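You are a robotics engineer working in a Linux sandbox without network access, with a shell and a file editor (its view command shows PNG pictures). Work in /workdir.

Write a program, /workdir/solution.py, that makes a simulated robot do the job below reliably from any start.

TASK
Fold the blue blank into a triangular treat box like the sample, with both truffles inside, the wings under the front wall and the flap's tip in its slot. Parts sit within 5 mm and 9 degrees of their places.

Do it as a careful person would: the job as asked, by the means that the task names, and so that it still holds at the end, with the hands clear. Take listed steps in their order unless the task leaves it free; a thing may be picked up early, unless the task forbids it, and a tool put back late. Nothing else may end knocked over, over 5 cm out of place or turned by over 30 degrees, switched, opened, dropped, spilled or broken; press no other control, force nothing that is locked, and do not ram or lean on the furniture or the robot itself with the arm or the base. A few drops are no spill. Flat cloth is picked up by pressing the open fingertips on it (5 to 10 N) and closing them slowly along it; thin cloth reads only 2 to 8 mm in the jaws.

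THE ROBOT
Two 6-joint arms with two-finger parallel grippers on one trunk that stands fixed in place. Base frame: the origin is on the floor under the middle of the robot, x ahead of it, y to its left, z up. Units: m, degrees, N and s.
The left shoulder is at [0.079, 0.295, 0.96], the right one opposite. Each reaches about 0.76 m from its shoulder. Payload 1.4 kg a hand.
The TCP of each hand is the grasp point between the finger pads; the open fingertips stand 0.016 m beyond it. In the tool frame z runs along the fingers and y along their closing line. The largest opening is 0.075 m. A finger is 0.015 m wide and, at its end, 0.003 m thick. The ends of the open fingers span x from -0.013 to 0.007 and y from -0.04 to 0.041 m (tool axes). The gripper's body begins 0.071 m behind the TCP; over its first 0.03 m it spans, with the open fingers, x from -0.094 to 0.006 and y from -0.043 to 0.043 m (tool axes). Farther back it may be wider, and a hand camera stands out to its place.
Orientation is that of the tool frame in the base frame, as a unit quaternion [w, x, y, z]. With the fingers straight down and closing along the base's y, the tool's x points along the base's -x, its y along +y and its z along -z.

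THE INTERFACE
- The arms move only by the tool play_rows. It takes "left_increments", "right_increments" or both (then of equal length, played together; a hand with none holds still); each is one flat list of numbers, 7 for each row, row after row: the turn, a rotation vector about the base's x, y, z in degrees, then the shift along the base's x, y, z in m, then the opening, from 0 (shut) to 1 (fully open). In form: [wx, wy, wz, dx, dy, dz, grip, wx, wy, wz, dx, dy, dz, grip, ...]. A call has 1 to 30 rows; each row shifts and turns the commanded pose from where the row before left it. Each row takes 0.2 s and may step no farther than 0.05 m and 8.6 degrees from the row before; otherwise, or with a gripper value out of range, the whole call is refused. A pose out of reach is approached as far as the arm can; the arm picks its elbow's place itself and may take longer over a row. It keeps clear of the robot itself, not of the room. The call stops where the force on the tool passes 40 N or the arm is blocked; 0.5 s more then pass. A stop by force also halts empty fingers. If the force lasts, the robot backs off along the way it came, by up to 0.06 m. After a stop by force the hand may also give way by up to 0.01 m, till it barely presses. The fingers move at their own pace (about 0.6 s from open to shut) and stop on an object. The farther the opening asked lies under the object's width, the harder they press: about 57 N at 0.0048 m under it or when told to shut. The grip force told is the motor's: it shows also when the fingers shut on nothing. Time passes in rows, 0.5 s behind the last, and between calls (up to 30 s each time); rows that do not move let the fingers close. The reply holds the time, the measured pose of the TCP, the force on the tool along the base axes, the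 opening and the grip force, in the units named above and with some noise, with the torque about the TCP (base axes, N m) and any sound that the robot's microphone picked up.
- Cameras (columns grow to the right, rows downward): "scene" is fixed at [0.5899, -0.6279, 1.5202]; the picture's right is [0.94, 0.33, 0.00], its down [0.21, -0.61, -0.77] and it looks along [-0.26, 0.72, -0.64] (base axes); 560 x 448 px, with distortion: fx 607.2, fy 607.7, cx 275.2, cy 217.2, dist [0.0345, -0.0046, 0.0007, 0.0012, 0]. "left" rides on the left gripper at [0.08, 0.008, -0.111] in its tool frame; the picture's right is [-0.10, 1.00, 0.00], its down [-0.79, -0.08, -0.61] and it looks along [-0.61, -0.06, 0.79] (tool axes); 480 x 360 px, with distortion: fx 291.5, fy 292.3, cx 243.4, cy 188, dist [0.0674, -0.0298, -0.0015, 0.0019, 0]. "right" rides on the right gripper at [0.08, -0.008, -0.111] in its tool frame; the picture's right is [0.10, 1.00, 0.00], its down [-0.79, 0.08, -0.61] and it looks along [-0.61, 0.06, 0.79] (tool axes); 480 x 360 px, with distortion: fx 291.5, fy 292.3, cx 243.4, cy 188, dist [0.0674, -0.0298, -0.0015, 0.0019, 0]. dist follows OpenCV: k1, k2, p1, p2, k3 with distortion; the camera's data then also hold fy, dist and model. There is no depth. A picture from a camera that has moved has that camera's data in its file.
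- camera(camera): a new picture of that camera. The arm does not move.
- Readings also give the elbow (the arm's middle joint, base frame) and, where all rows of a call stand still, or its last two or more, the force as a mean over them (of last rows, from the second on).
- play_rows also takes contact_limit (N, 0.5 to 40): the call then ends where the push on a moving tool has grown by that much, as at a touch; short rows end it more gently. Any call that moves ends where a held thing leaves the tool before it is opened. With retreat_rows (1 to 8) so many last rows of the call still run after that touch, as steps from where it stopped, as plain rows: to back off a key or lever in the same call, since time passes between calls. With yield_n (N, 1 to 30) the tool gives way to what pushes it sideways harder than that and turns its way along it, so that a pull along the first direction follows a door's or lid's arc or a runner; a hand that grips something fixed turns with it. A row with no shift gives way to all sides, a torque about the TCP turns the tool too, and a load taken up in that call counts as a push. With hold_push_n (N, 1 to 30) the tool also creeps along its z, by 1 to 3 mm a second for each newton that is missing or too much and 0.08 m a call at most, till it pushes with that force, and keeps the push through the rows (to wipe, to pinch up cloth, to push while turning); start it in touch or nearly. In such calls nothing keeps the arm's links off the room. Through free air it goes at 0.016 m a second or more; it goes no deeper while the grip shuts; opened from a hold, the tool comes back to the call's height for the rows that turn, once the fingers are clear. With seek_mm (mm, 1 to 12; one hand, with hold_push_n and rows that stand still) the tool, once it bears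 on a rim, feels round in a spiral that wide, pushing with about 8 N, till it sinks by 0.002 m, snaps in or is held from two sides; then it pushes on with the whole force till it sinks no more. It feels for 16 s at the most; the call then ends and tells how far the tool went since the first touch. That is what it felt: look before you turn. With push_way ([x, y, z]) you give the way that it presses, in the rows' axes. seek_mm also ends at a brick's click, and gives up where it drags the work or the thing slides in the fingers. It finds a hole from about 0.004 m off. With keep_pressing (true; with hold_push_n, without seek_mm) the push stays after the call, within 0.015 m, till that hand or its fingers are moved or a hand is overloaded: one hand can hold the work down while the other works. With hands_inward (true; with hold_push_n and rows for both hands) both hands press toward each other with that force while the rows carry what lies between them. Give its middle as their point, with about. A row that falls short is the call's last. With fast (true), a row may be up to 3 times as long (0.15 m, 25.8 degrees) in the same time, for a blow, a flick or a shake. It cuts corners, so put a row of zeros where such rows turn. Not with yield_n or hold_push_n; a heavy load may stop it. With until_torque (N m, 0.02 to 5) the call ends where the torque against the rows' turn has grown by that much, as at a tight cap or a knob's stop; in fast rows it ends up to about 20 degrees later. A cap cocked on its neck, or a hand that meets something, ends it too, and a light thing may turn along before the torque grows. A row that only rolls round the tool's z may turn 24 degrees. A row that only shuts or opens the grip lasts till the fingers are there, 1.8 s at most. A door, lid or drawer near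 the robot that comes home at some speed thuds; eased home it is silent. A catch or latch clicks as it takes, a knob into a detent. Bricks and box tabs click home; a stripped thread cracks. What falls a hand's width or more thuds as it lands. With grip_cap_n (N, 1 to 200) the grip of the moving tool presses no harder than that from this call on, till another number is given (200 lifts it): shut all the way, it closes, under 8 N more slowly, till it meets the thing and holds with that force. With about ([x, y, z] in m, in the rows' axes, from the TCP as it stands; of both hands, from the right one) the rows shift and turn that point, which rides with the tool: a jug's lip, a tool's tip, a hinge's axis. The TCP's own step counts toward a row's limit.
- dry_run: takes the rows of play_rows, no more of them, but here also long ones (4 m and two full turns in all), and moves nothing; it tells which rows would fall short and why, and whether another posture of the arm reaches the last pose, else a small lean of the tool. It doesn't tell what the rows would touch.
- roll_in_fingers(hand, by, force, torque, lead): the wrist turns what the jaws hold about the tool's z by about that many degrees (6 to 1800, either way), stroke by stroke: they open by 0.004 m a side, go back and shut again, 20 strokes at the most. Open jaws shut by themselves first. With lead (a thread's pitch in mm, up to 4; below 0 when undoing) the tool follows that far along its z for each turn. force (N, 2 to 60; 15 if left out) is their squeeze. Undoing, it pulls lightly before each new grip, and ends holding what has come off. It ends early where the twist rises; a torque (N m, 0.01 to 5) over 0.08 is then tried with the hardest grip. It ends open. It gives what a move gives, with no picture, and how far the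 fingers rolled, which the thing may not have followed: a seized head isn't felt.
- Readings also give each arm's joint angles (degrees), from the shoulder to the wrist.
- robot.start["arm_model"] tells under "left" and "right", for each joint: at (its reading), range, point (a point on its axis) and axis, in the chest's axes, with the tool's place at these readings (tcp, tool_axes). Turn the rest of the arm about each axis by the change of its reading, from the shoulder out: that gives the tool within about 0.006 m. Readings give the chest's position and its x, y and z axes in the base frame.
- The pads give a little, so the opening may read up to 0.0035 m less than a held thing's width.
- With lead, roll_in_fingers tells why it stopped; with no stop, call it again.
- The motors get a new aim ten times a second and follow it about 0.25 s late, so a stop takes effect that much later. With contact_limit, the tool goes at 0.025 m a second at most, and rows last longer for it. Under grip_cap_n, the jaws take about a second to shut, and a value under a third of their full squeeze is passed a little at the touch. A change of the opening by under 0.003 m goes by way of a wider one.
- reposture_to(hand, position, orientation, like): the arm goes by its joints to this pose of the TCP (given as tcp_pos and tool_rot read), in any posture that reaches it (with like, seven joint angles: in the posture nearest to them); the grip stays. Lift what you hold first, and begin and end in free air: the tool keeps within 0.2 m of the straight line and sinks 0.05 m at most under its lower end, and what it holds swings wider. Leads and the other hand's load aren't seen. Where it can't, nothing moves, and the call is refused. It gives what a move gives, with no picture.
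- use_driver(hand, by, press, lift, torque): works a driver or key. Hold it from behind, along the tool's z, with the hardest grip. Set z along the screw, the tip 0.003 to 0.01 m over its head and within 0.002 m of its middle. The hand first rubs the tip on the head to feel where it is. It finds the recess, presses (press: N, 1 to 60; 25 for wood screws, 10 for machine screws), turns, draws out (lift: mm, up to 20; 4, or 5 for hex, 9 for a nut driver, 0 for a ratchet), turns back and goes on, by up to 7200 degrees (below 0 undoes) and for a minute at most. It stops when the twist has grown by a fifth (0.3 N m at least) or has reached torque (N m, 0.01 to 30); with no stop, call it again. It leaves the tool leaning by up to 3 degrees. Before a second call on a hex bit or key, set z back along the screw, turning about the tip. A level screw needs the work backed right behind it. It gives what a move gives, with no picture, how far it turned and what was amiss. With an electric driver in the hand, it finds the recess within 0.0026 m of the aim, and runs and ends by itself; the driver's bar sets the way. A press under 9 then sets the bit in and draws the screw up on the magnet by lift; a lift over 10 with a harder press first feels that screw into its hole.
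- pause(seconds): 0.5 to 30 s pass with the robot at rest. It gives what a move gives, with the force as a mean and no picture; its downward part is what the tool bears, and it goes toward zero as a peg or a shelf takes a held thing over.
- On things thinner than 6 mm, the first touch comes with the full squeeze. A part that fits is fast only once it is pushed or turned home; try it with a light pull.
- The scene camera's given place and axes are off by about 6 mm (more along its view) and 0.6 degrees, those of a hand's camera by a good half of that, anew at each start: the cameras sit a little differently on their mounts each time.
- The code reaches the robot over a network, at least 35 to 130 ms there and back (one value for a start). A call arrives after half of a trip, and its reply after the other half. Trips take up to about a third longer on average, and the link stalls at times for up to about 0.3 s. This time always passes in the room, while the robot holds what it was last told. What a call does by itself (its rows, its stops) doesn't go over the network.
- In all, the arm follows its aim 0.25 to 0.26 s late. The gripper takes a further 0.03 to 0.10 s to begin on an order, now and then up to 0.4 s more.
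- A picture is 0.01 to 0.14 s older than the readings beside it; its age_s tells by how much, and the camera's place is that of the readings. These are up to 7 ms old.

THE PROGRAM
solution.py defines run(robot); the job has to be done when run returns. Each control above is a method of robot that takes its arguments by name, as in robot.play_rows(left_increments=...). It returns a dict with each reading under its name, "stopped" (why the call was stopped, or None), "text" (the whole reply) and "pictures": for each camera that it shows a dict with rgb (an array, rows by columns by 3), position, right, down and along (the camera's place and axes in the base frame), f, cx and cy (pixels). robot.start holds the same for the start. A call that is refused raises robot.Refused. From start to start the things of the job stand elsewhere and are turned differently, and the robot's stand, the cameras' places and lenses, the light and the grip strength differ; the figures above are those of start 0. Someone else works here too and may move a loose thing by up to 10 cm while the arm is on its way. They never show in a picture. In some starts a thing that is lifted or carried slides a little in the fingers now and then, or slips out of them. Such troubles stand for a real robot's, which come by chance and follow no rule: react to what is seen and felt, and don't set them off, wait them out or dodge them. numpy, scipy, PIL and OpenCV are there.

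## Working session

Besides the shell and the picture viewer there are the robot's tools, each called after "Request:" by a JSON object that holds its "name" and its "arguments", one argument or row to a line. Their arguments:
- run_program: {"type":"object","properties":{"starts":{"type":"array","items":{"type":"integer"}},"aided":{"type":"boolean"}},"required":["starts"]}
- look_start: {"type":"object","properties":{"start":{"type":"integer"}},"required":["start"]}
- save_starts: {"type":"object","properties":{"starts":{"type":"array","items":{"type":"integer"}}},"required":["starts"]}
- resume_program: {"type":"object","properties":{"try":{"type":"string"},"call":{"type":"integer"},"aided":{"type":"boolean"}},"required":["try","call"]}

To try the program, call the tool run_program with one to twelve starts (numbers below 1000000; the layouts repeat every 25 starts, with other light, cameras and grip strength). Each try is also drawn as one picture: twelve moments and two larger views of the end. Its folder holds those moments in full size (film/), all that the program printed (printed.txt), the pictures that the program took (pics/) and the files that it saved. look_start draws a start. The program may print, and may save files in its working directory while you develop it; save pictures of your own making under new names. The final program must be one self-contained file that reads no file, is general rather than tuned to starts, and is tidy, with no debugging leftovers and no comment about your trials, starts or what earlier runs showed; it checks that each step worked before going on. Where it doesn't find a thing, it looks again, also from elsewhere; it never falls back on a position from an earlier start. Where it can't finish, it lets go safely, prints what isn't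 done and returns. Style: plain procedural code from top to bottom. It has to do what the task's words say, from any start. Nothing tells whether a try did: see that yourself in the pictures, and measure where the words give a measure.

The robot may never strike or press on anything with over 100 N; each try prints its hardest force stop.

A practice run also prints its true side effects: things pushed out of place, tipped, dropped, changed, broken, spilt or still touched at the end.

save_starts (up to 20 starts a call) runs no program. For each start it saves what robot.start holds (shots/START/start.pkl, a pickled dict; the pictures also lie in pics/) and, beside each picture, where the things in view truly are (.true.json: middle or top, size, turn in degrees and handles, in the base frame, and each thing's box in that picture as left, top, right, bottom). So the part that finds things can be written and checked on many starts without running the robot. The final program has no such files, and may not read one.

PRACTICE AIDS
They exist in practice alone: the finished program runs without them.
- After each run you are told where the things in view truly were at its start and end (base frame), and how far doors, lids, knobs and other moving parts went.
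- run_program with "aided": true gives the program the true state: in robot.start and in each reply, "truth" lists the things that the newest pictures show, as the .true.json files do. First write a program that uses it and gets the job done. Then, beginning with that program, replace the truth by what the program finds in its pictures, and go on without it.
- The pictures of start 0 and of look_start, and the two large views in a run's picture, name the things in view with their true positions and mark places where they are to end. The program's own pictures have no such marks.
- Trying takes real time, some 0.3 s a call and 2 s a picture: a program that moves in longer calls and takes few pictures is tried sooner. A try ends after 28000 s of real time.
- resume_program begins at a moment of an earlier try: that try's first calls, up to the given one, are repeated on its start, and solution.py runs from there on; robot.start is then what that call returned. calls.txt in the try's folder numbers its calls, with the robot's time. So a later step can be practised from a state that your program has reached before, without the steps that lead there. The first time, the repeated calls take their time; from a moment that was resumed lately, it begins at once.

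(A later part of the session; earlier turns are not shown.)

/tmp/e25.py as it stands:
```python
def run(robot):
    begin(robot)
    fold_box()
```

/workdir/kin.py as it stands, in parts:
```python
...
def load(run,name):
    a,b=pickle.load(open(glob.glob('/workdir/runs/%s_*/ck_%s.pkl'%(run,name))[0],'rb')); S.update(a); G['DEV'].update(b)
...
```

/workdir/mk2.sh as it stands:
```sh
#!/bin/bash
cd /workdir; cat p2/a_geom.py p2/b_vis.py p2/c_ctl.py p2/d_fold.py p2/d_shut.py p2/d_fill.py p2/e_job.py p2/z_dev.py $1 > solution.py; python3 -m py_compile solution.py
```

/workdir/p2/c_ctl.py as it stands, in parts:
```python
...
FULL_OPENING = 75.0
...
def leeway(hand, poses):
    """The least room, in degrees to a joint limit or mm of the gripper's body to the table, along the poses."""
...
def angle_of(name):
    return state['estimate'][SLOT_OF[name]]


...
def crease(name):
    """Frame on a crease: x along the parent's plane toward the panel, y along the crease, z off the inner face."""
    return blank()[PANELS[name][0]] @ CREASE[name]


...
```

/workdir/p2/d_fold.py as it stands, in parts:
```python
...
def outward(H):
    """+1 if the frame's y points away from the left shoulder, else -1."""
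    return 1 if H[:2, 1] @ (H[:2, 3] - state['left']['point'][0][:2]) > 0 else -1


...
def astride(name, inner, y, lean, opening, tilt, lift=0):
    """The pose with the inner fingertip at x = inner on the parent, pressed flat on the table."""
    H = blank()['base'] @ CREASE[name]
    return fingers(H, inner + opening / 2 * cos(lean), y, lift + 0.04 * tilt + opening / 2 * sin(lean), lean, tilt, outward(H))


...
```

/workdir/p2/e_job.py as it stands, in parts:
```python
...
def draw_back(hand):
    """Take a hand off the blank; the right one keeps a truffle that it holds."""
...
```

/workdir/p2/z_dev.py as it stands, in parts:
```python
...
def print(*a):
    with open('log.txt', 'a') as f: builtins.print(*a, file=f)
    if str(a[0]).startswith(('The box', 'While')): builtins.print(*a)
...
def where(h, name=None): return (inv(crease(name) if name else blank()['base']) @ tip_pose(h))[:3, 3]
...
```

```bash
cd /workdir; ls -t e2*.py | head -4; cat $(grep -l -i "random\|doe" e2*.py | tail -1); grep -h "RESULT\|^R " runs/072*/log.txt runs/072*/printed.txt 2>/dev/null | head -5
```

```text
e28.py
e25.py
e27.py
e26.py
def trial(name, tilt, dy, bias, cap1, cap2, press, out):
    length = LENGTH[name]; y = dy * outward(crease(name))
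    opening = min(FULL_OPENING, length + 6)
    inner, lean = length + 2.5 + out - opening, -0.5
    aim('left', lambda: astride(name, inner, y, 0, opening, tilt, 35 + height_of(name)), opening)
    move('left', astride(name, inner, y, lean, opening, tilt, 6))
    settle('left')
    for k in range(7):
        pressed = astride(name, inner, y, lean, opening, tilt)
        move('left', pressed, press=press, still=3)
        uneven = state['left']['torque'] @ crease(name)[:3, 1] / (0.01 * opening) - bias
        if abs(uneven) < 0.3:
            break
        lean -= np.clip(uneven * 0.75, -0.8, 0.8)
    Fz = DEV['last']['left_ft_force'][2]
    for cap, still in ((cap1, 6), (9, 2)):
        try:
            grip('left', opening - 15, still, cap)
        except Slipped:
            move('left', pressed, press=press, cap=5)
        if state['left']['width'] < opening - 2.5:
            break
    w1, f1 = state['left']['width'], state['left']['squeeze']
    inner, poses = length - 0.5 - state['left']['width'], []
    for angle in (8, 16):
        x, z = length * cos(angle) - min(inner, 0), length * sin(angle)
        poses.append(astride(name, inner, y, lean + np.degrees(np.arctan2(z, x)), np.hypot(x, z) - max(inner, 0), tilt))
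    try:
        move('left', *poses, press=press, turn=8.4, still=0, cap=cap2)
    except Slipped:
        pass
    w2, f2 = state['left']['width'], state['left']['squeeze']
    DEV['log'].append((name == 'left end', tilt, dy, bias, cap1, cap2, press, out, k, lean, uneven, Fz, w1, f1, w2, f2, angle_of(name)))
    pickle.dump(DEV['log'], open('trials.pkl', 'wb'))
    regardless(lambda: move('left', tip_pose('left', 'aim'), opening=min(FULL_OPENING, state['left']['width'] + 10), still=1))
    back_off('left')
    may_have_moved(8, 4)
def run(robot):
    begin(robot); DEV['log'] = []
    global look
    look = _look
    find_blank()
    rng = np.random.default_rng(int(state['home'][0] * 10))
    for n in range(48):
        try:
            if n % 8 == 0:
                survey(); present_ends()
            c = lambda *v: v[rng.integers(len(v))]
            trial(ENDS[n % 2], c(3, 8, 8), c(-2.5, 0, 2.5), c(-0.4, 0.1, 0.6), c(3, 5), c(6, 10, 15), c(15, 20), c(0, -1.5))
        except Trouble as t:
            print(t); draw_back(); may_have_moved(30, 15); survey()
    park('left')
```

```bash
cd /workdir; python - <<'E'
s=open('e28.py').read()
s=s.replace("range(48)","range(64)").replace("c(3, 8, 8), c(-2.5, 0, 2.5), c(-0.4, 0.1, 0.6), c(3, 5), c(6, 10, 15), c(15, 20), c(0, -1.5))","c(8, 17, 17, 25), c(0, 3, 6), c(0.1, 0.5), 5, 10, 20, c(0, 2))")
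s=s.replace("print(t); draw_back();","print(t); draw_back('left');").replace("    w1, f1 =","    spot = where('left', name); spot[1] *= outward(crease(name))\n    w1, f1 =").replace("angle_of(name)))","angle_of(name), *spot))")
s=s.replace("    opening = min(FULL_OPENING, length + 6)\n","    opening = min(FULL_OPENING, length + 6)\n    if leeway('left', [astride(name, 0, y, l, length, tilt) for l in (0, 16)]) < 6: return\n")
open('e32.py','w').write(s)
E
./mk2.sh e32.py
```

```text
(no output)
```

Request:
{"name": "run_program", "arguments": {
  "starts": [9,6,19,7]
}}

```text
start 9: the program ran to its end; ended at 1130 s after 635 calls; force stops 0; side effects: none; picture: runs/077_start9/film.png
truly, at the start (base frame, m): blue box blank middle [0.522, 0.007, 0.751], turned 32.0 degrees; gold truffle middle [0.514, -0.209, 0.764], turned -79.0 degrees; gold truffle middle [0.53, -0.276, 0.764], turned -43.0 degrees; finished sample box middle [0.545, 0.324, 0.782], turned -102.0 degrees; ruler middle [0.52, -0.63, 0.751], turned -10.0 degrees; blue box blank tip middle [0.44, 0.139, 0.751], turned to 0.0 degrees (shut 90.0, open 0.0); blue box blank flap middle [0.457, 0.113, 0.751], turned to 0.0 degrees (shut 120.0, open 0.0); truffle dish middle [0.52, -0.238, 0.754], turned -79.0 degrees
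truly, at the end (base frame, m): blue box blank middle [0.491, -0.016, 0.751], turned 49.0 degrees; gold truffle middle [0.514, -0.209, 0.764], turned -79.0 degrees; gold truffle middle [0.53, -0.276, 0.764], turned -43.0 degrees; truffle dish middle [0.52, -0.238, 0.754], turned -79.0 degrees; ruler middle [0.52, -0.63, 0.751], turned -10.0 degrees; blue box blank left wing middle [0.458, -0.096, 0.754], turned to 0.9 degrees (shut 90.0, open 0.0); blue box blank tip middle [0.373, 0.085, 0.751], turned to -0.0 degrees (shut 90.0, open 0.0); blue box blank left end middle [0.446, -0.068, 0.753], turned to 6.1 degrees (shut 90.0, open 0.0); blue box blank flap middle [0.397, 0.065, 0.751], turned to -0.0 degrees (shut 120.0, open 0.0); blue box blank front middle [0.544, -0.061, 0.751], turned to 0.6 degrees (shut 120.0, open 0.0); blue box blank back middle [0.437, 0.03, 0.751], turned to 0.3 degrees (shut 120.0, open 0.0)
truly, parts that move: blue box blank tip turns from 90 (shut) to 0 (open) degrees: 0 at the start, 0 to 0 on the way, -0 at the end; blue box blank flap turns from 120 (shut) to 0 (open) degrees: 0 at the start, 0 to 0 on the way, -0 at the end; blue box blank left wing turns from 90 (shut) to 0 (open) degrees: 0 at the start, 0 to 1.7 on the way, 0.9 at the end; blue box blank left end turns from 90 (shut) to 0 (open) degrees: 0 at the start, -0.1 to 20.3 on the way, 6.1 at the end; blue box blank back turns from 120 (shut) to 0 (open) degrees: 0 at the start, 0 to 1 on the way, 0.3 at the end; blue box blank right end turns from 90 (shut) to 0 (open) degrees: 0 at the start, 0 to 19.5 on the way, 5 at the end; blue box blank front turns from 120 (shut) to 0 (open) degrees: 0 at the start, 0 to 1.3 on the way, 0.6 at the end; blue box blank right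 wing turns from 90 (shut) to 0 (open) degrees: 0 at the start, 0 to 0.5 on the way, 0.5 at the end

start 6: the program ran to its end; ended at 1419 s after 780 calls; force stops 0; side effects: none; picture: runs/077_start6/film.png
truly, at the start (base frame, m): blue box blank middle [0.539, 0.097, 0.751], turned -16.0 degrees; gold truffle middle [0.489, -0.094, 0.764], turned -87.0 degrees; gold truffle middle [0.492, -0.152, 0.764], turned -87.0 degrees; blue box blank left wing middle [0.452, 0.094, 0.751], turned to 0.0 degrees (shut 90.0, open 0.0); blue box blank left end middle [0.472, 0.116, 0.751], turned to 0.0 degrees (shut 90.0, open 0.0); truffle dish middle [0.49, -0.123, 0.754], turned -87.0 degrees; blue box blank back middle [0.558, 0.166, 0.751], turned to 0.0 degrees (shut 120.0, open 0.0); blue box blank flap middle [0.572, 0.217, 0.751], turned to 0.0 degrees (shut 120.0, open 0.0); blue box blank front middle [0.52, 0.031, 0.751], turned to 0.0 degrees (shut 120.0, open 0.0); blue box blank tip middle [0.58, 0.247, 0.751], turned to 0.0 degrees (shut 90.0, open 0.0); blue box blank right end middle [0.606, 0.079, 0.751], turned to 0.0 degrees (shut 90.0, open 0.0); blue box blank right wing middle [0.611, 0.05, 0.751], turned to 0.0 degrees (shut 90.0, open 0.0); finished sample box middle [0.562, 0.46, 0.782], turned -88.0 degrees; ruler middle [0.47, -0.53, 0.751], turned -10.0 degrees; base of the mint box middle [0.723, 0.143, 0.774], turned to -0.0 degrees (shut 0.0, open 19.0); front of the mint box middle [0.746, 0.121, 0.78], turned to -0.0 degrees (shut 0.0, open 19.0)
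truly, at the end (base frame, m): blue box blank middle [0.499, 0.078, 0.751], turned 58.0 degrees; gold truffle middle [0.489, -0.094, 0.764], turned -87.0 degrees; gold truffle middle [0.492, -0.152, 0.764], turned -87.0 degrees; ruler middle [0.47, -0.53, 0.751], turned -10.0 degrees; finished sample box middle [0.562, 0.46, 0.782], turned -88.0 degrees; blue box blank tip middle [0.366, 0.159, 0.751], turned to -0.0 degrees (shut 90.0, open 0.0); blue box blank flap middle [0.393, 0.143, 0.751], turned to 0.1 degrees (shut 120.0, open 0.0); blue box blank back middle [0.438, 0.115, 0.751], turned to 0.2 degrees (shut 120.0, open 0.0); truffle dish middle [0.49, -0.123, 0.754], turned -87.0 degrees; blue box blank right end middle [0.535, 0.137, 0.752], turned to 4.9 degrees (shut 90.0, open 0.0); kitchen scale tare button middle [0.654, -0.565, 0.769], slid to -0.0 (shut 0.0, open 0.002); blue box blank right wing middle [0.564, 0.134, 0.754], turned to 1.2 degrees (shut 90.0, open 0.0); blue box blank left end middle [0.463, 0.019, 0.753], turned to 6.1 degrees (shut 90.0, open 0.0); kitchen scale middle [0.74, -0.51, 0.759], turned -90.0 degrees
truly, parts that move: blue box blank left wing turns from 90 (shut) to 0 (open) degrees: 0 at the start, 0 to 1.6 on the way, 1.4 at the end; blue box blank left end turns from 90 (shut) to 0 (open) degrees: 0 at the start, 0 to 21.2 on the way, 6.1 at the end; blue box blank back turns from 120 (shut) to 0 (open) degrees: 0 at the start, 0 to 1.1 on the way, 0.2 at the end; blue box blank flap turns from 120 (shut) to 0 (open) degrees: 0 at the start, 0 to 0.1 on the way, 0.1 at the end; blue box blank front turns from 120 (shut) to 0 (open) degrees: 0 at the start, 0 to 1.4 on the way, 0.6 at the end; blue box blank tip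 turns from 90 (shut) to 0 (open) degrees: 0 at the start, 0 to 0 on the way, -0 at the end; blue box blank right end turns from 90 (shut) to 0 (open) degrees: 0 at the start, 0 to 20.1 on the way, 4.9 at the end; blue box blank right wing turns from 90 (shut) to 0 (open) degrees: 0 at the start, -0.5 to 1.4 on the way, 1.2 at the end

start 19: the program ran to its end; ended at 1034 s after 557 calls; force stops 0; side effects: none; picture: runs/077_start19/film.png
truly, at the start (base frame, m): blue box blank middle [0.496, 0.051, 0.751], turned -17.0 degrees; gold truffle middle [0.51, -0.156, 0.764], turned -83.0 degrees; gold truffle middle [0.505, -0.204, 0.764], turned -127.0 degrees; blue box blank left wing middle [0.409, 0.051, 0.751], turned to 0.0 degrees (shut 90.0, open 0.0); blue box blank left end middle [0.43, 0.072, 0.751], turned to 0.0 degrees (shut 90.0, open 0.0); truffle dish middle [0.513, -0.184, 0.754], turned -83.0 degrees; blue box blank front middle [0.475, -0.015, 0.751], turned to 0.0 degrees (shut 120.0, open 0.0); blue box blank back middle [0.517, 0.119, 0.751], turned to 0.0 degrees (shut 120.0, open 0.0); blue box blank flap middle [0.532, 0.17, 0.751], turned to 0.0 degrees (shut 120.0, open 0.0); blue box blank tip middle [0.542, 0.2, 0.751], turned to 0.0 degrees (shut 90.0, open 0.0); blue box blank right end middle [0.562, 0.031, 0.751], turned to 0.0 degrees (shut 90.0, open 0.0); blue box blank right wing middle [0.566, 0.002, 0.751], turned to 0.0 degrees (shut 90.0, open 0.0); finished sample box middle [0.491, 0.404, 0.782], turned -68.0 degrees
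truly, at the end (base frame, m): blue box blank middle [0.486, 0.012, 0.751], turned 46.0 degrees; gold truffle middle [0.51, -0.156, 0.764], turned -83.0 degrees; gold truffle middle [0.505, -0.204, 0.764], turned -127.0 degrees; finished sample box middle [0.491, 0.404, 0.782], turned -68.0 degrees; ruler middle [0.47, -0.58, 0.751], turned -10.0 degrees; truffle dish middle [0.513, -0.184, 0.754], turned -83.0 degrees; blue box blank tip middle [0.374, 0.12, 0.752], turned to -0.0 degrees (shut 90.0, open 0.0); blue box blank flap middle [0.397, 0.098, 0.752], turned to 0.1 degrees (shut 120.0, open 0.0); long blue card offcut middle [0.661, 0.371, 0.75], its own corners [[0.635, 0.423, 0.75], [0.66, 0.332, 0.75], [0.686, 0.356, 0.75], [0.686, 0.356, 0.75]], 100% lying open; blue box blank left wing middle [0.447, -0.066, 0.754], turned to 1.0 degrees (shut 90.0, open 0.0); blue box blank back middle [0.435, 0.061, 0.751], turned to 0.7 degrees (shut 120.0, open 0.0); kitchen scale tare button middle [0.654, -0.615, 0.769], slid to -0.0 (shut 0.0, open 0.002); blue box blank left end middle [0.437, -0.038, 0.753], turned to 5.7 degrees (shut 90.0, open 0.0); blue box blank right end middle [0.534, 0.061, 0.752], turned to 5.1 degrees (shut 90.0, open 0.0)
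truly, parts that move: blue box blank left wing turns from 90 (shut) to 0 (open) degrees: 0 at the start, 0 to 1.1 on the way, 1 at the end; blue box blank left end turns from 90 (shut) to 0 (open) degrees: 0 at the start, 0 to 21.8 on the way, 5.7 at the end; blue box blank front turns from 120 (shut) to 0 (open) degrees: 0 at the start, 0 to 0.9 on the way, 0.6 at the end; blue box blank back turns from 120 (shut) to 0 (open) degrees: 0 at the start, 0 to 0.9 on the way, 0.7 at the end; blue box blank flap turns from 120 (shut) to 0 (open) degrees: 0 at the start, 0 to 0.1 on the way, 0.1 at the end; blue box blank tip turns from 90 (shut) to 0 (open) degrees: 0 at the start, 0 to 0 on the way, -0 at the end; blue box blank right end turns from 90 (shut) to 0 (open) degrees: 0 at the start, 0 to 21 on the way, 5.1 at the end; blue box blank right wing turns from 90 (shut) to 0 (open) degrees: 0 at the start, -0.1 to 1.3 on the way, 0.4 at the end

start 7: the program ran to its end; ended at 1393 s after 763 calls; force stops 0; side effects: none; picture: runs/077_start7/film.png
truly, at the start (base frame, m): blue box blank middle [0.49, 0.087, 0.751], turned 3.0 degrees; gold truffle middle [0.416, -0.135, 0.764], turned 67.0 degrees; gold truffle middle [0.408, -0.181, 0.764], turned -84.0 degrees; blue box blank left end middle [0.421, 0.084, 0.751], turned to 0.0 degrees (shut 90.0, open 0.0); blue box blank left wing middle [0.409, 0.057, 0.751], turned to 0.0 degrees (shut 90.0, open 0.0); blue box blank back middle [0.487, 0.158, 0.751], turned to 0.0 degrees (shut 120.0, open 0.0); truffle dish middle [0.405, -0.152, 0.754], turned -84.0 degrees; blue box blank flap middle [0.485, 0.211, 0.751], turned to 0.0 degrees (shut 120.0, open 0.0); blue box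 blank tip middle [0.483, 0.243, 0.751], turned to 0.0 degrees (shut 90.0, open 0.0); blue box blank front middle [0.494, 0.018, 0.751], turned to 0.0 degrees (shut 120.0, open 0.0); blue box blank right end middle [0.56, 0.091, 0.751], turned to 0.0 degrees (shut 90.0, open 0.0); blue box blank right wing middle [0.574, 0.065, 0.751], turned to 0.0 degrees (shut 90.0, open 0.0); finished sample box middle [0.511, 0.417, 0.782], turned -90.0 degrees; base of the mint box middle [0.673, 0.093, 0.774], turned to -0.0 degrees (shut 0.0, open 19.0); right side of the mint box middle [0.677, 0.058, 0.766], turned to 0.0 degrees (shut 0.0, open 19.0); front of the mint box middle [0.696, 0.071, 0.78], turned to -0.0 degrees (shut 0.0, open 19.0)
truly, at the end (base frame, m): blue box blank middle [0.487, 0.051, 0.751], turned 45.0 degrees; gold truffle middle [0.416, -0.135, 0.764], turned 67.0 degrees; gold truffle middle [0.408, -0.181, 0.764], turned -84.0 degrees; ruler middle [0.42, -0.58, 0.751], turned -10.0 degrees; blue box blank tip middle [0.378, 0.162, 0.751], turned to 0.0 degrees (shut 90.0, open 0.0); truffle dish middle [0.405, -0.152, 0.754], turned -84.0 degrees; blue box blank flap middle [0.4, 0.14, 0.751], turned to 0.0 degrees (shut 120.0, open 0.0); blue box blank back middle [0.437, 0.102, 0.751], turned to 0.3 degrees (shut 120.0, open 0.0); kitchen scale tare button middle [0.604, -0.615, 0.769], slid to -0.0 (shut 0.0, open 0.002); strip of glue dots on the roll middle [0.702, -0.34, 0.763], turned to -0.0 degrees (shut 45.0, open -60.0); blue box blank right end middle [0.536, 0.1, 0.753], turned to 7.1 degrees (shut 90.0, open 0.0); kitchen scale middle [0.69, -0.56, 0.759], turned -90.0 degrees; blue box blank right wing middle [0.564, 0.09,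 0.755], turned to 0.7 degrees (shut 90.0, open 0.0); blue box blank left wing middle [0.448, -0.025, 0.756], turned to 1.3 degrees (shut 90.0, open 0.0); roll of mini glue dots middle [0.729, -0.3, 0.762], turned -90.0 degrees
truly, parts that move: blue box blank left end turns from 90 (shut) to 0 (open) degrees: 0 at the start, 0 to 21.6 on the way, 8 at the end; blue box blank left wing turns from 90 (shut) to 0 (open) degrees: 0 at the start, -0.3 to 1.7 on the way, 1.3 at the end; blue box blank back turns from 120 (shut) to 0 (open) degrees: 0 at the start, 0 to 1 on the way, 0.3 at the end; blue box blank flap turns from 120 (shut) to 0 (open) degrees: 0 at the start, 0 to 0.1 on the way, 0 at the end; blue box blank tip turns from 90 (shut) to 0 (open) degrees: 0 at the start, 0 to 0.1 on the way, 0 at the end; blue box blank front turns from 120 (shut) to 0 (open) degrees: 0 at the start, -0.1 to 1.3 on the way, 1 at the end; blue box blank right end turns from 90 (shut) to 0 (open) degrees: 0 at the start, 0 to 21.9 on the way, 7.1 at the end; blue box blank right wing turns from 90 (shut) to 0 (open) degrees: 0 at the start, -0.3 to 1.2 on the way, 0.7 at the end
```

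```bash
cd /workdir; cat > doe.py <<'E'
import pickle,glob,sys,numpy as np
R=[]
for run in sys.argv[1:]:
  for k,f in enumerate(sorted(glob.glob('runs/%s*/trials.pkl'%run))): R+=[(k,)+r for r in pickle.load(open(f,'rb'))]
R=np.array(R,float); N='start left tilt dy bias cap1 cap2 press out k lean uneven Fz w1 f1 w2 f2 ang x y z'.split(); D=dict(zip(N,R.T)); ok=D['f2']>2.5
print(len(R),ok.mean())
def tab(n,m=None,bins=None):
    m=np.ones(len(R),bool) if m is None else m
    v=D[n] if bins is None else np.array(bins)[np.clip(np.digitize(D[n],bins)-1,0,99)]
    print(n,' '.join('%g:%d/%d'%(u,ok[m&(v==u)].sum(),(m&(v==u)).sum()) for u in np.unique(v[m])))
for n in 'start left tilt dy bias out'.split(): tab(n)
for t in np.unique(D['tilt']):
    print('tilt',t); m=D['tilt']==t
    for n in 'dy','bias','out','left': tab(n,m)
    tab('y',m,[-20,-6,-4,-2,0,2,4])
tab('ang',None,[-5,1,3,5]); tab('w1',None,[0,52,54,56,58,60]); tab('f1',None,[0,3,4,5,7]); tab('uneven',None,[-2,-.15,0,.15]); tab('x',None,[0,27,28,29,30,31,32]); tab('Fz',None,[0,16,19,22])
E
python doe.py 077
```

```text
206 0.7281553398058253
start 0:35/41 1:37/60 2:40/58 3:38/47
left 0:62/96 1:88/110
tilt 8:21/24 17:88/121 25:41/61
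dy 0:45/74 3:40/49 6:65/83
bias 0.1:82/113 0.5:68/93
out 0:85/112 2:65/94
tilt 8.0
dy 0:3/4 3:6/7 6:12/13
bias 0.1:7/8 0.5:14/16
out 0:15/16 2:6/8
left 0:2/2 1:19/22
y -4:1/1 -2:2/2 0:4/6 2:5/5 4:9/10
tilt 17.0
dy 0:28/47 3:28/32 6:32/42
bias 0.1:48/70 0.5:40/51
out 0:48/63 2:40/58
left 0:43/62 1:45/59
y -20:0/1 -6:8/13 -4:17/23 -2:13/21 0:26/31 2:17/22 4:7/10
tilt 25.0
dy 0:14/23 3:6/10 6:21/28
bias 0.1:27/35 0.5:14/26
out 0:22/33 2:19/28
left 0:17/32 1:24/29
y -20:0/2 -6:10/12 -4:4/10 -2:4/6 0:16/21 2:6/9 4:1/1
ang -5:16/44 1:33/43 3:44/56 5:57/63
w1 0:1/22 52:9/15 54:36/43 56:41/45 58:51/61 60:12/20
f1 0:7/23 3:32/44 4:17/26 5:59/68 7:35/45
uneven -2:47/66 -0.15:49/62 0:32/44 0.15:22/34
x 0:23/35 27:24/31 28:35/44 29:33/41 30:18/26 31:13/17 32:4/12
Fz 0:13/18 16:34/50 19:46/59 22:57/79
```

```bash
cd /workdir; cat >> doe.py <<'E'
print('flat'); m=D['ang']<1
for n in 'tilt dy bias out left start'.split(): tab(n,m)
tab('y',m,[-20,-6,-4,-2,0,2,4]); tab('x',m,[0,27,28,29,30,31,32]); tab('w1',m,[0,52,54,56,58,60])
E
python doe.py 077 | sed -n '/flat/,$p'
```

```text
flat
tilt 8:4/4 17:7/25 25:5/15
dy 0:3/21 3:3/6 6:10/17
bias 0.1:7/24 0.5:9/20
out 0:11/26 2:5/18
left 0:10/32 1:6/12
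start 0:3/7 1:4/16 2:4/15 3:5/6
y -20:0/3 -6:0/4 -4:3/10 -2:2/5 0:3/9 2:3/6 4:5/7
x 0:7/17 27:4/8 28:1/6 29:1/4 30:2/3 31:1/3 32:0/3
w1 0:0/7 52:4/8 54:1/7 56:1/4 58:7/11 60:3/7
```

```bash
cd /workdir; ./mk2.sh e25.py; wc -l p2/*.py solution.py; cat mk2.sh; cat e25.py; cat p2/z_dev.py
```

```text
   175 p2/a_geom.py
   186 p2/b_vis.py
   395 p2/c_ctl.py
   143 p2/d_fill.py
   371 p2/d_fold.py
   128 p2/d_shut.py
   207 p2/e_job.py
    82 p2/z_dev.py
  1690 solution.py
  3377 total
#!/bin/bash
cd /workdir; cat p2/a_geom.py p2/b_vis.py p2/c_ctl.py p2/d_fold.py p2/d_shut.py p2/d_fill.py p2/e_job.py p2/z_dev.py $1 > solution.py; python3 -m py_compile solution.py
def run(robot):
    begin(robot)
    main()
# ---------------------------------------------------------------- DEV
import pickle
np.set_printoptions(precision=1, suppress=True, linewidth=200)
DEV = dict(calls=0, truth={}, n=0)
import builtins
def print(*a):
    with open('log.txt', 'a') as f: builtins.print(*a, file=f)
    if str(a[0]).startswith(('The box', 'While')): builtins.print(*a)
class Spy:
    def __init__(s, robot): s.robot = robot; s.start = robot.start; s.Refused = getattr(robot, 'Refused', Exception); s.note(robot.start)
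    def note(s, r):
        k = 0
        for t in r.get('truth') or []:
            n = t['name'].replace('blue box blank ', '')
            if 'truffle' in n and 'dish' not in n: n += str(k); k += 1
            DEV['truth'][n] = t
        if r.get('pictures'): DEV['pic'] = r['pictures']
        if 'left_tcp_pos' in r: DEV['last'] = {k: v for k, v in r.items() if k not in ('pictures', 'truth')}
    def __getattr__(s, name):
        def f(**k):
            r = getattr(s.robot, name)(**k); DEV['calls'] += 1; s.note(r)
            t = r.get('text', '')
            with open('forces.txt', 'a') as o:
                for h in HANDS:
                    if h + '_increments' in k: builtins.print(DEV['calls'], h[0], 'F', np.array(r[h + '_ft_force']), 'q', np.array(r[h + '_joint angles'])[JOINTS], 'p', np.array(r[h + '_tcp_pos']) * 1000, 'w', r[h + '_width'], (r.get('stopped') or '')[:40], file=o)
            if r.get('stopped'): print('   STOP', DEV['calls'], r['stopped'][:70], r['left_width'], r['left_gripper_force'])
            for w in ('out of reach', 'click', 'thud', 'slid', 'slip'):
                if w in t: print('   !!', DEV['calls'], [l for l in t.split('\n') if w in l][0][:160])
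            return r
        return f
def tr():
    T = DEV['truth']
    if 'blue box blank' not in T: return ''
    b = T['blue box blank']
    return 'T %.0f %.0f %.0f %s' % (*np.array(b['centre'][:2]) * 1000, b['yaw'], 't%.0f ' % b['tilt'] if b['tilt'] > .9 else '') + angles_line(T)
def angles_line(T):
    old = DEV.setdefault('shown', {}); new = {n: T[n]['now'] for n in FOLDS if n in T and abs(T[n]['now'] - old.get(n, 0)) > 1.2}; old.update(new)
    return ' '.join('%s=%.0f' % (short(n), a) for n, a in new.items())
def short(n): return n.replace('left ', 'L').replace('right ', 'R')
def where(h, name=None): return (inv(crease(name) if name else blank()['base']) @ tip_pose(h))[:3, 3]
def st(tag, h='left', cam=None, name=None):
    if cam: state['robot'].camera(camera=cam)
    print(' ', tag, DEV['calls'], 'w %.1f f %.1f' % (state[h]['width'], state[h]['squeeze']), 'F', np.array(DEV['last'][h + '_ft_force']), 'tip', where(h, name), tr() if cam else '')
_look = look
def draw_fit(f):
    im = cv2.resize(f['picture']['rgb'][..., ::-1], None, fx=2, fy=2, interpolation=cv2.INTER_CUBIC); cam, fr = f['view']
    for n in NAMES: cv2.polylines(im, [np.round((project(f['picture'], cam, apply(fr[n], OUTLINE[n])) + .5) * 2 * 8 - 4).astype(np.int32)], True, (0, 255, 255), 1, cv2.LINE_AA, 3)
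    good = np.zeros(len(f['pixels']), bool); good[f['found']] = np.abs(f['miss']) < 1.5
    for p, g in zip(f['pixels'], good): cv2.circle(im, tuple(np.round((p + .5) * 2).astype(int).tolist()), 2, (0, 200, 0) if g else (0, 0, 255), -1)
    return im
def errs():
    T = DEV['truth']
    return ' '.join('%s%+.0f' % (short(n), angle_of(n) - T[n]['now']) for n in FOLDS if n in T and abs(angle_of(n) - T[n]['now']) > (9 if n == 'tip' or 'wing' in n else 3.5))
def look(hand):
    import copy, gzip
    old = where(hand); state.pop('fits', None); before = copy.deepcopy({k: v for k, v in state.items() if k != 'robot'})
    ok = _look(hand); fits = state.pop('fits', [])
    f = ([f for f in fits if f['x'] is state['estimate']] or fits or [None])[-1]
    print('L' + hand[0], DEV['calls'], ok, '%d/%d b%.1f' % (f['matched'].sum(), f['shown'].sum(), f['blur']) if f else '', 'x2' * (len(fits) > 1), 'j', where(hand) - old, np.round(state['estimate'][PLACE]).astype(int),
          tr() or ' '.join('%s=%.0f' % (short(n), angle_of(n)) for n in FOLDS if abs(angle_of(n)) > 1.5), 'ERR ' + errs() if errs() else '')
    if f: cv2.imwrite('fit_%03d.jpg' % DEV['calls'], draw_fit(f))
    pickle.dump((hand, before, DEV['pic'], DEV['truth']), gzip.open('look_%03d.pkl' % DEV['calls'], 'wb', 1))
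    return ok
def checkpoint(name):
    print('CHECKPOINT', name, DEV['calls']); pickle.dump(({k: v for k, v in state.items() if k != 'robot'}, DEV), open('ck_%s.pkl' % name, 'wb'))
def begin(robot, resume=None):
    if resume:
        import glob
        a, b = pickle.load(open(glob.glob('/workdir/runs/%s*/ck_%s.pkl' % resume)[0], 'rb')); state.update(a); DEV.update(b); state['robot'] = Spy(robot); [state[h].setdefault('press', 0) for h in HANDS]
    else: set_up(Spy(robot))
def probe(tag, name, h='left'):
    keep = {k: (state[k].copy()) for k in ('estimate', 'covariance', 'doubt')}
    rd = inv(crease(name)) @ tip_pose(h)
    state['covariance'] = state['covariance'] + np.diag([0, 0, 0, 1.5, 1, 1] * 2 + [1, 1, .3] + [0] * 8) ** 2
    ok = _look(h); state.pop('fits', None)
    T = inv(crease(name)) @ tip_pose(h); w = state[h]['width']
    def d(T):
        y = T[:3, 1] * np.sign(T[0, 1]); a, b = T[:3, 3] + y * w / 2, T[:3, 3] - y * w / 2
        return 'A %.1f %.1f B %.1f %.1f lean %.1f' % (a[0], a[2], b[0], b[2], np.degrees(np.arctan2(y[2], y[0])))
    print(' ', tag, DEV['calls'], ok, 'w %.1f f %.1f' % (w, state[h]['squeeze']), 'F', crease(name)[:3, :3].T @ np.array(DEV['last'][h + '_ft_force']),
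          'Ty %.2f' % (crease(name)[:3, 1] @ np.array(DEV['last'][h + '_torque'])), '| read', d(rd), '| cam', d(T), 'dq', (state['estimate'] - keep['estimate'])[ERRORS[h]], 'ang %.0f' % DEV['truth'].get(name, {}).get('now', -1))
    state.update(keep)
```

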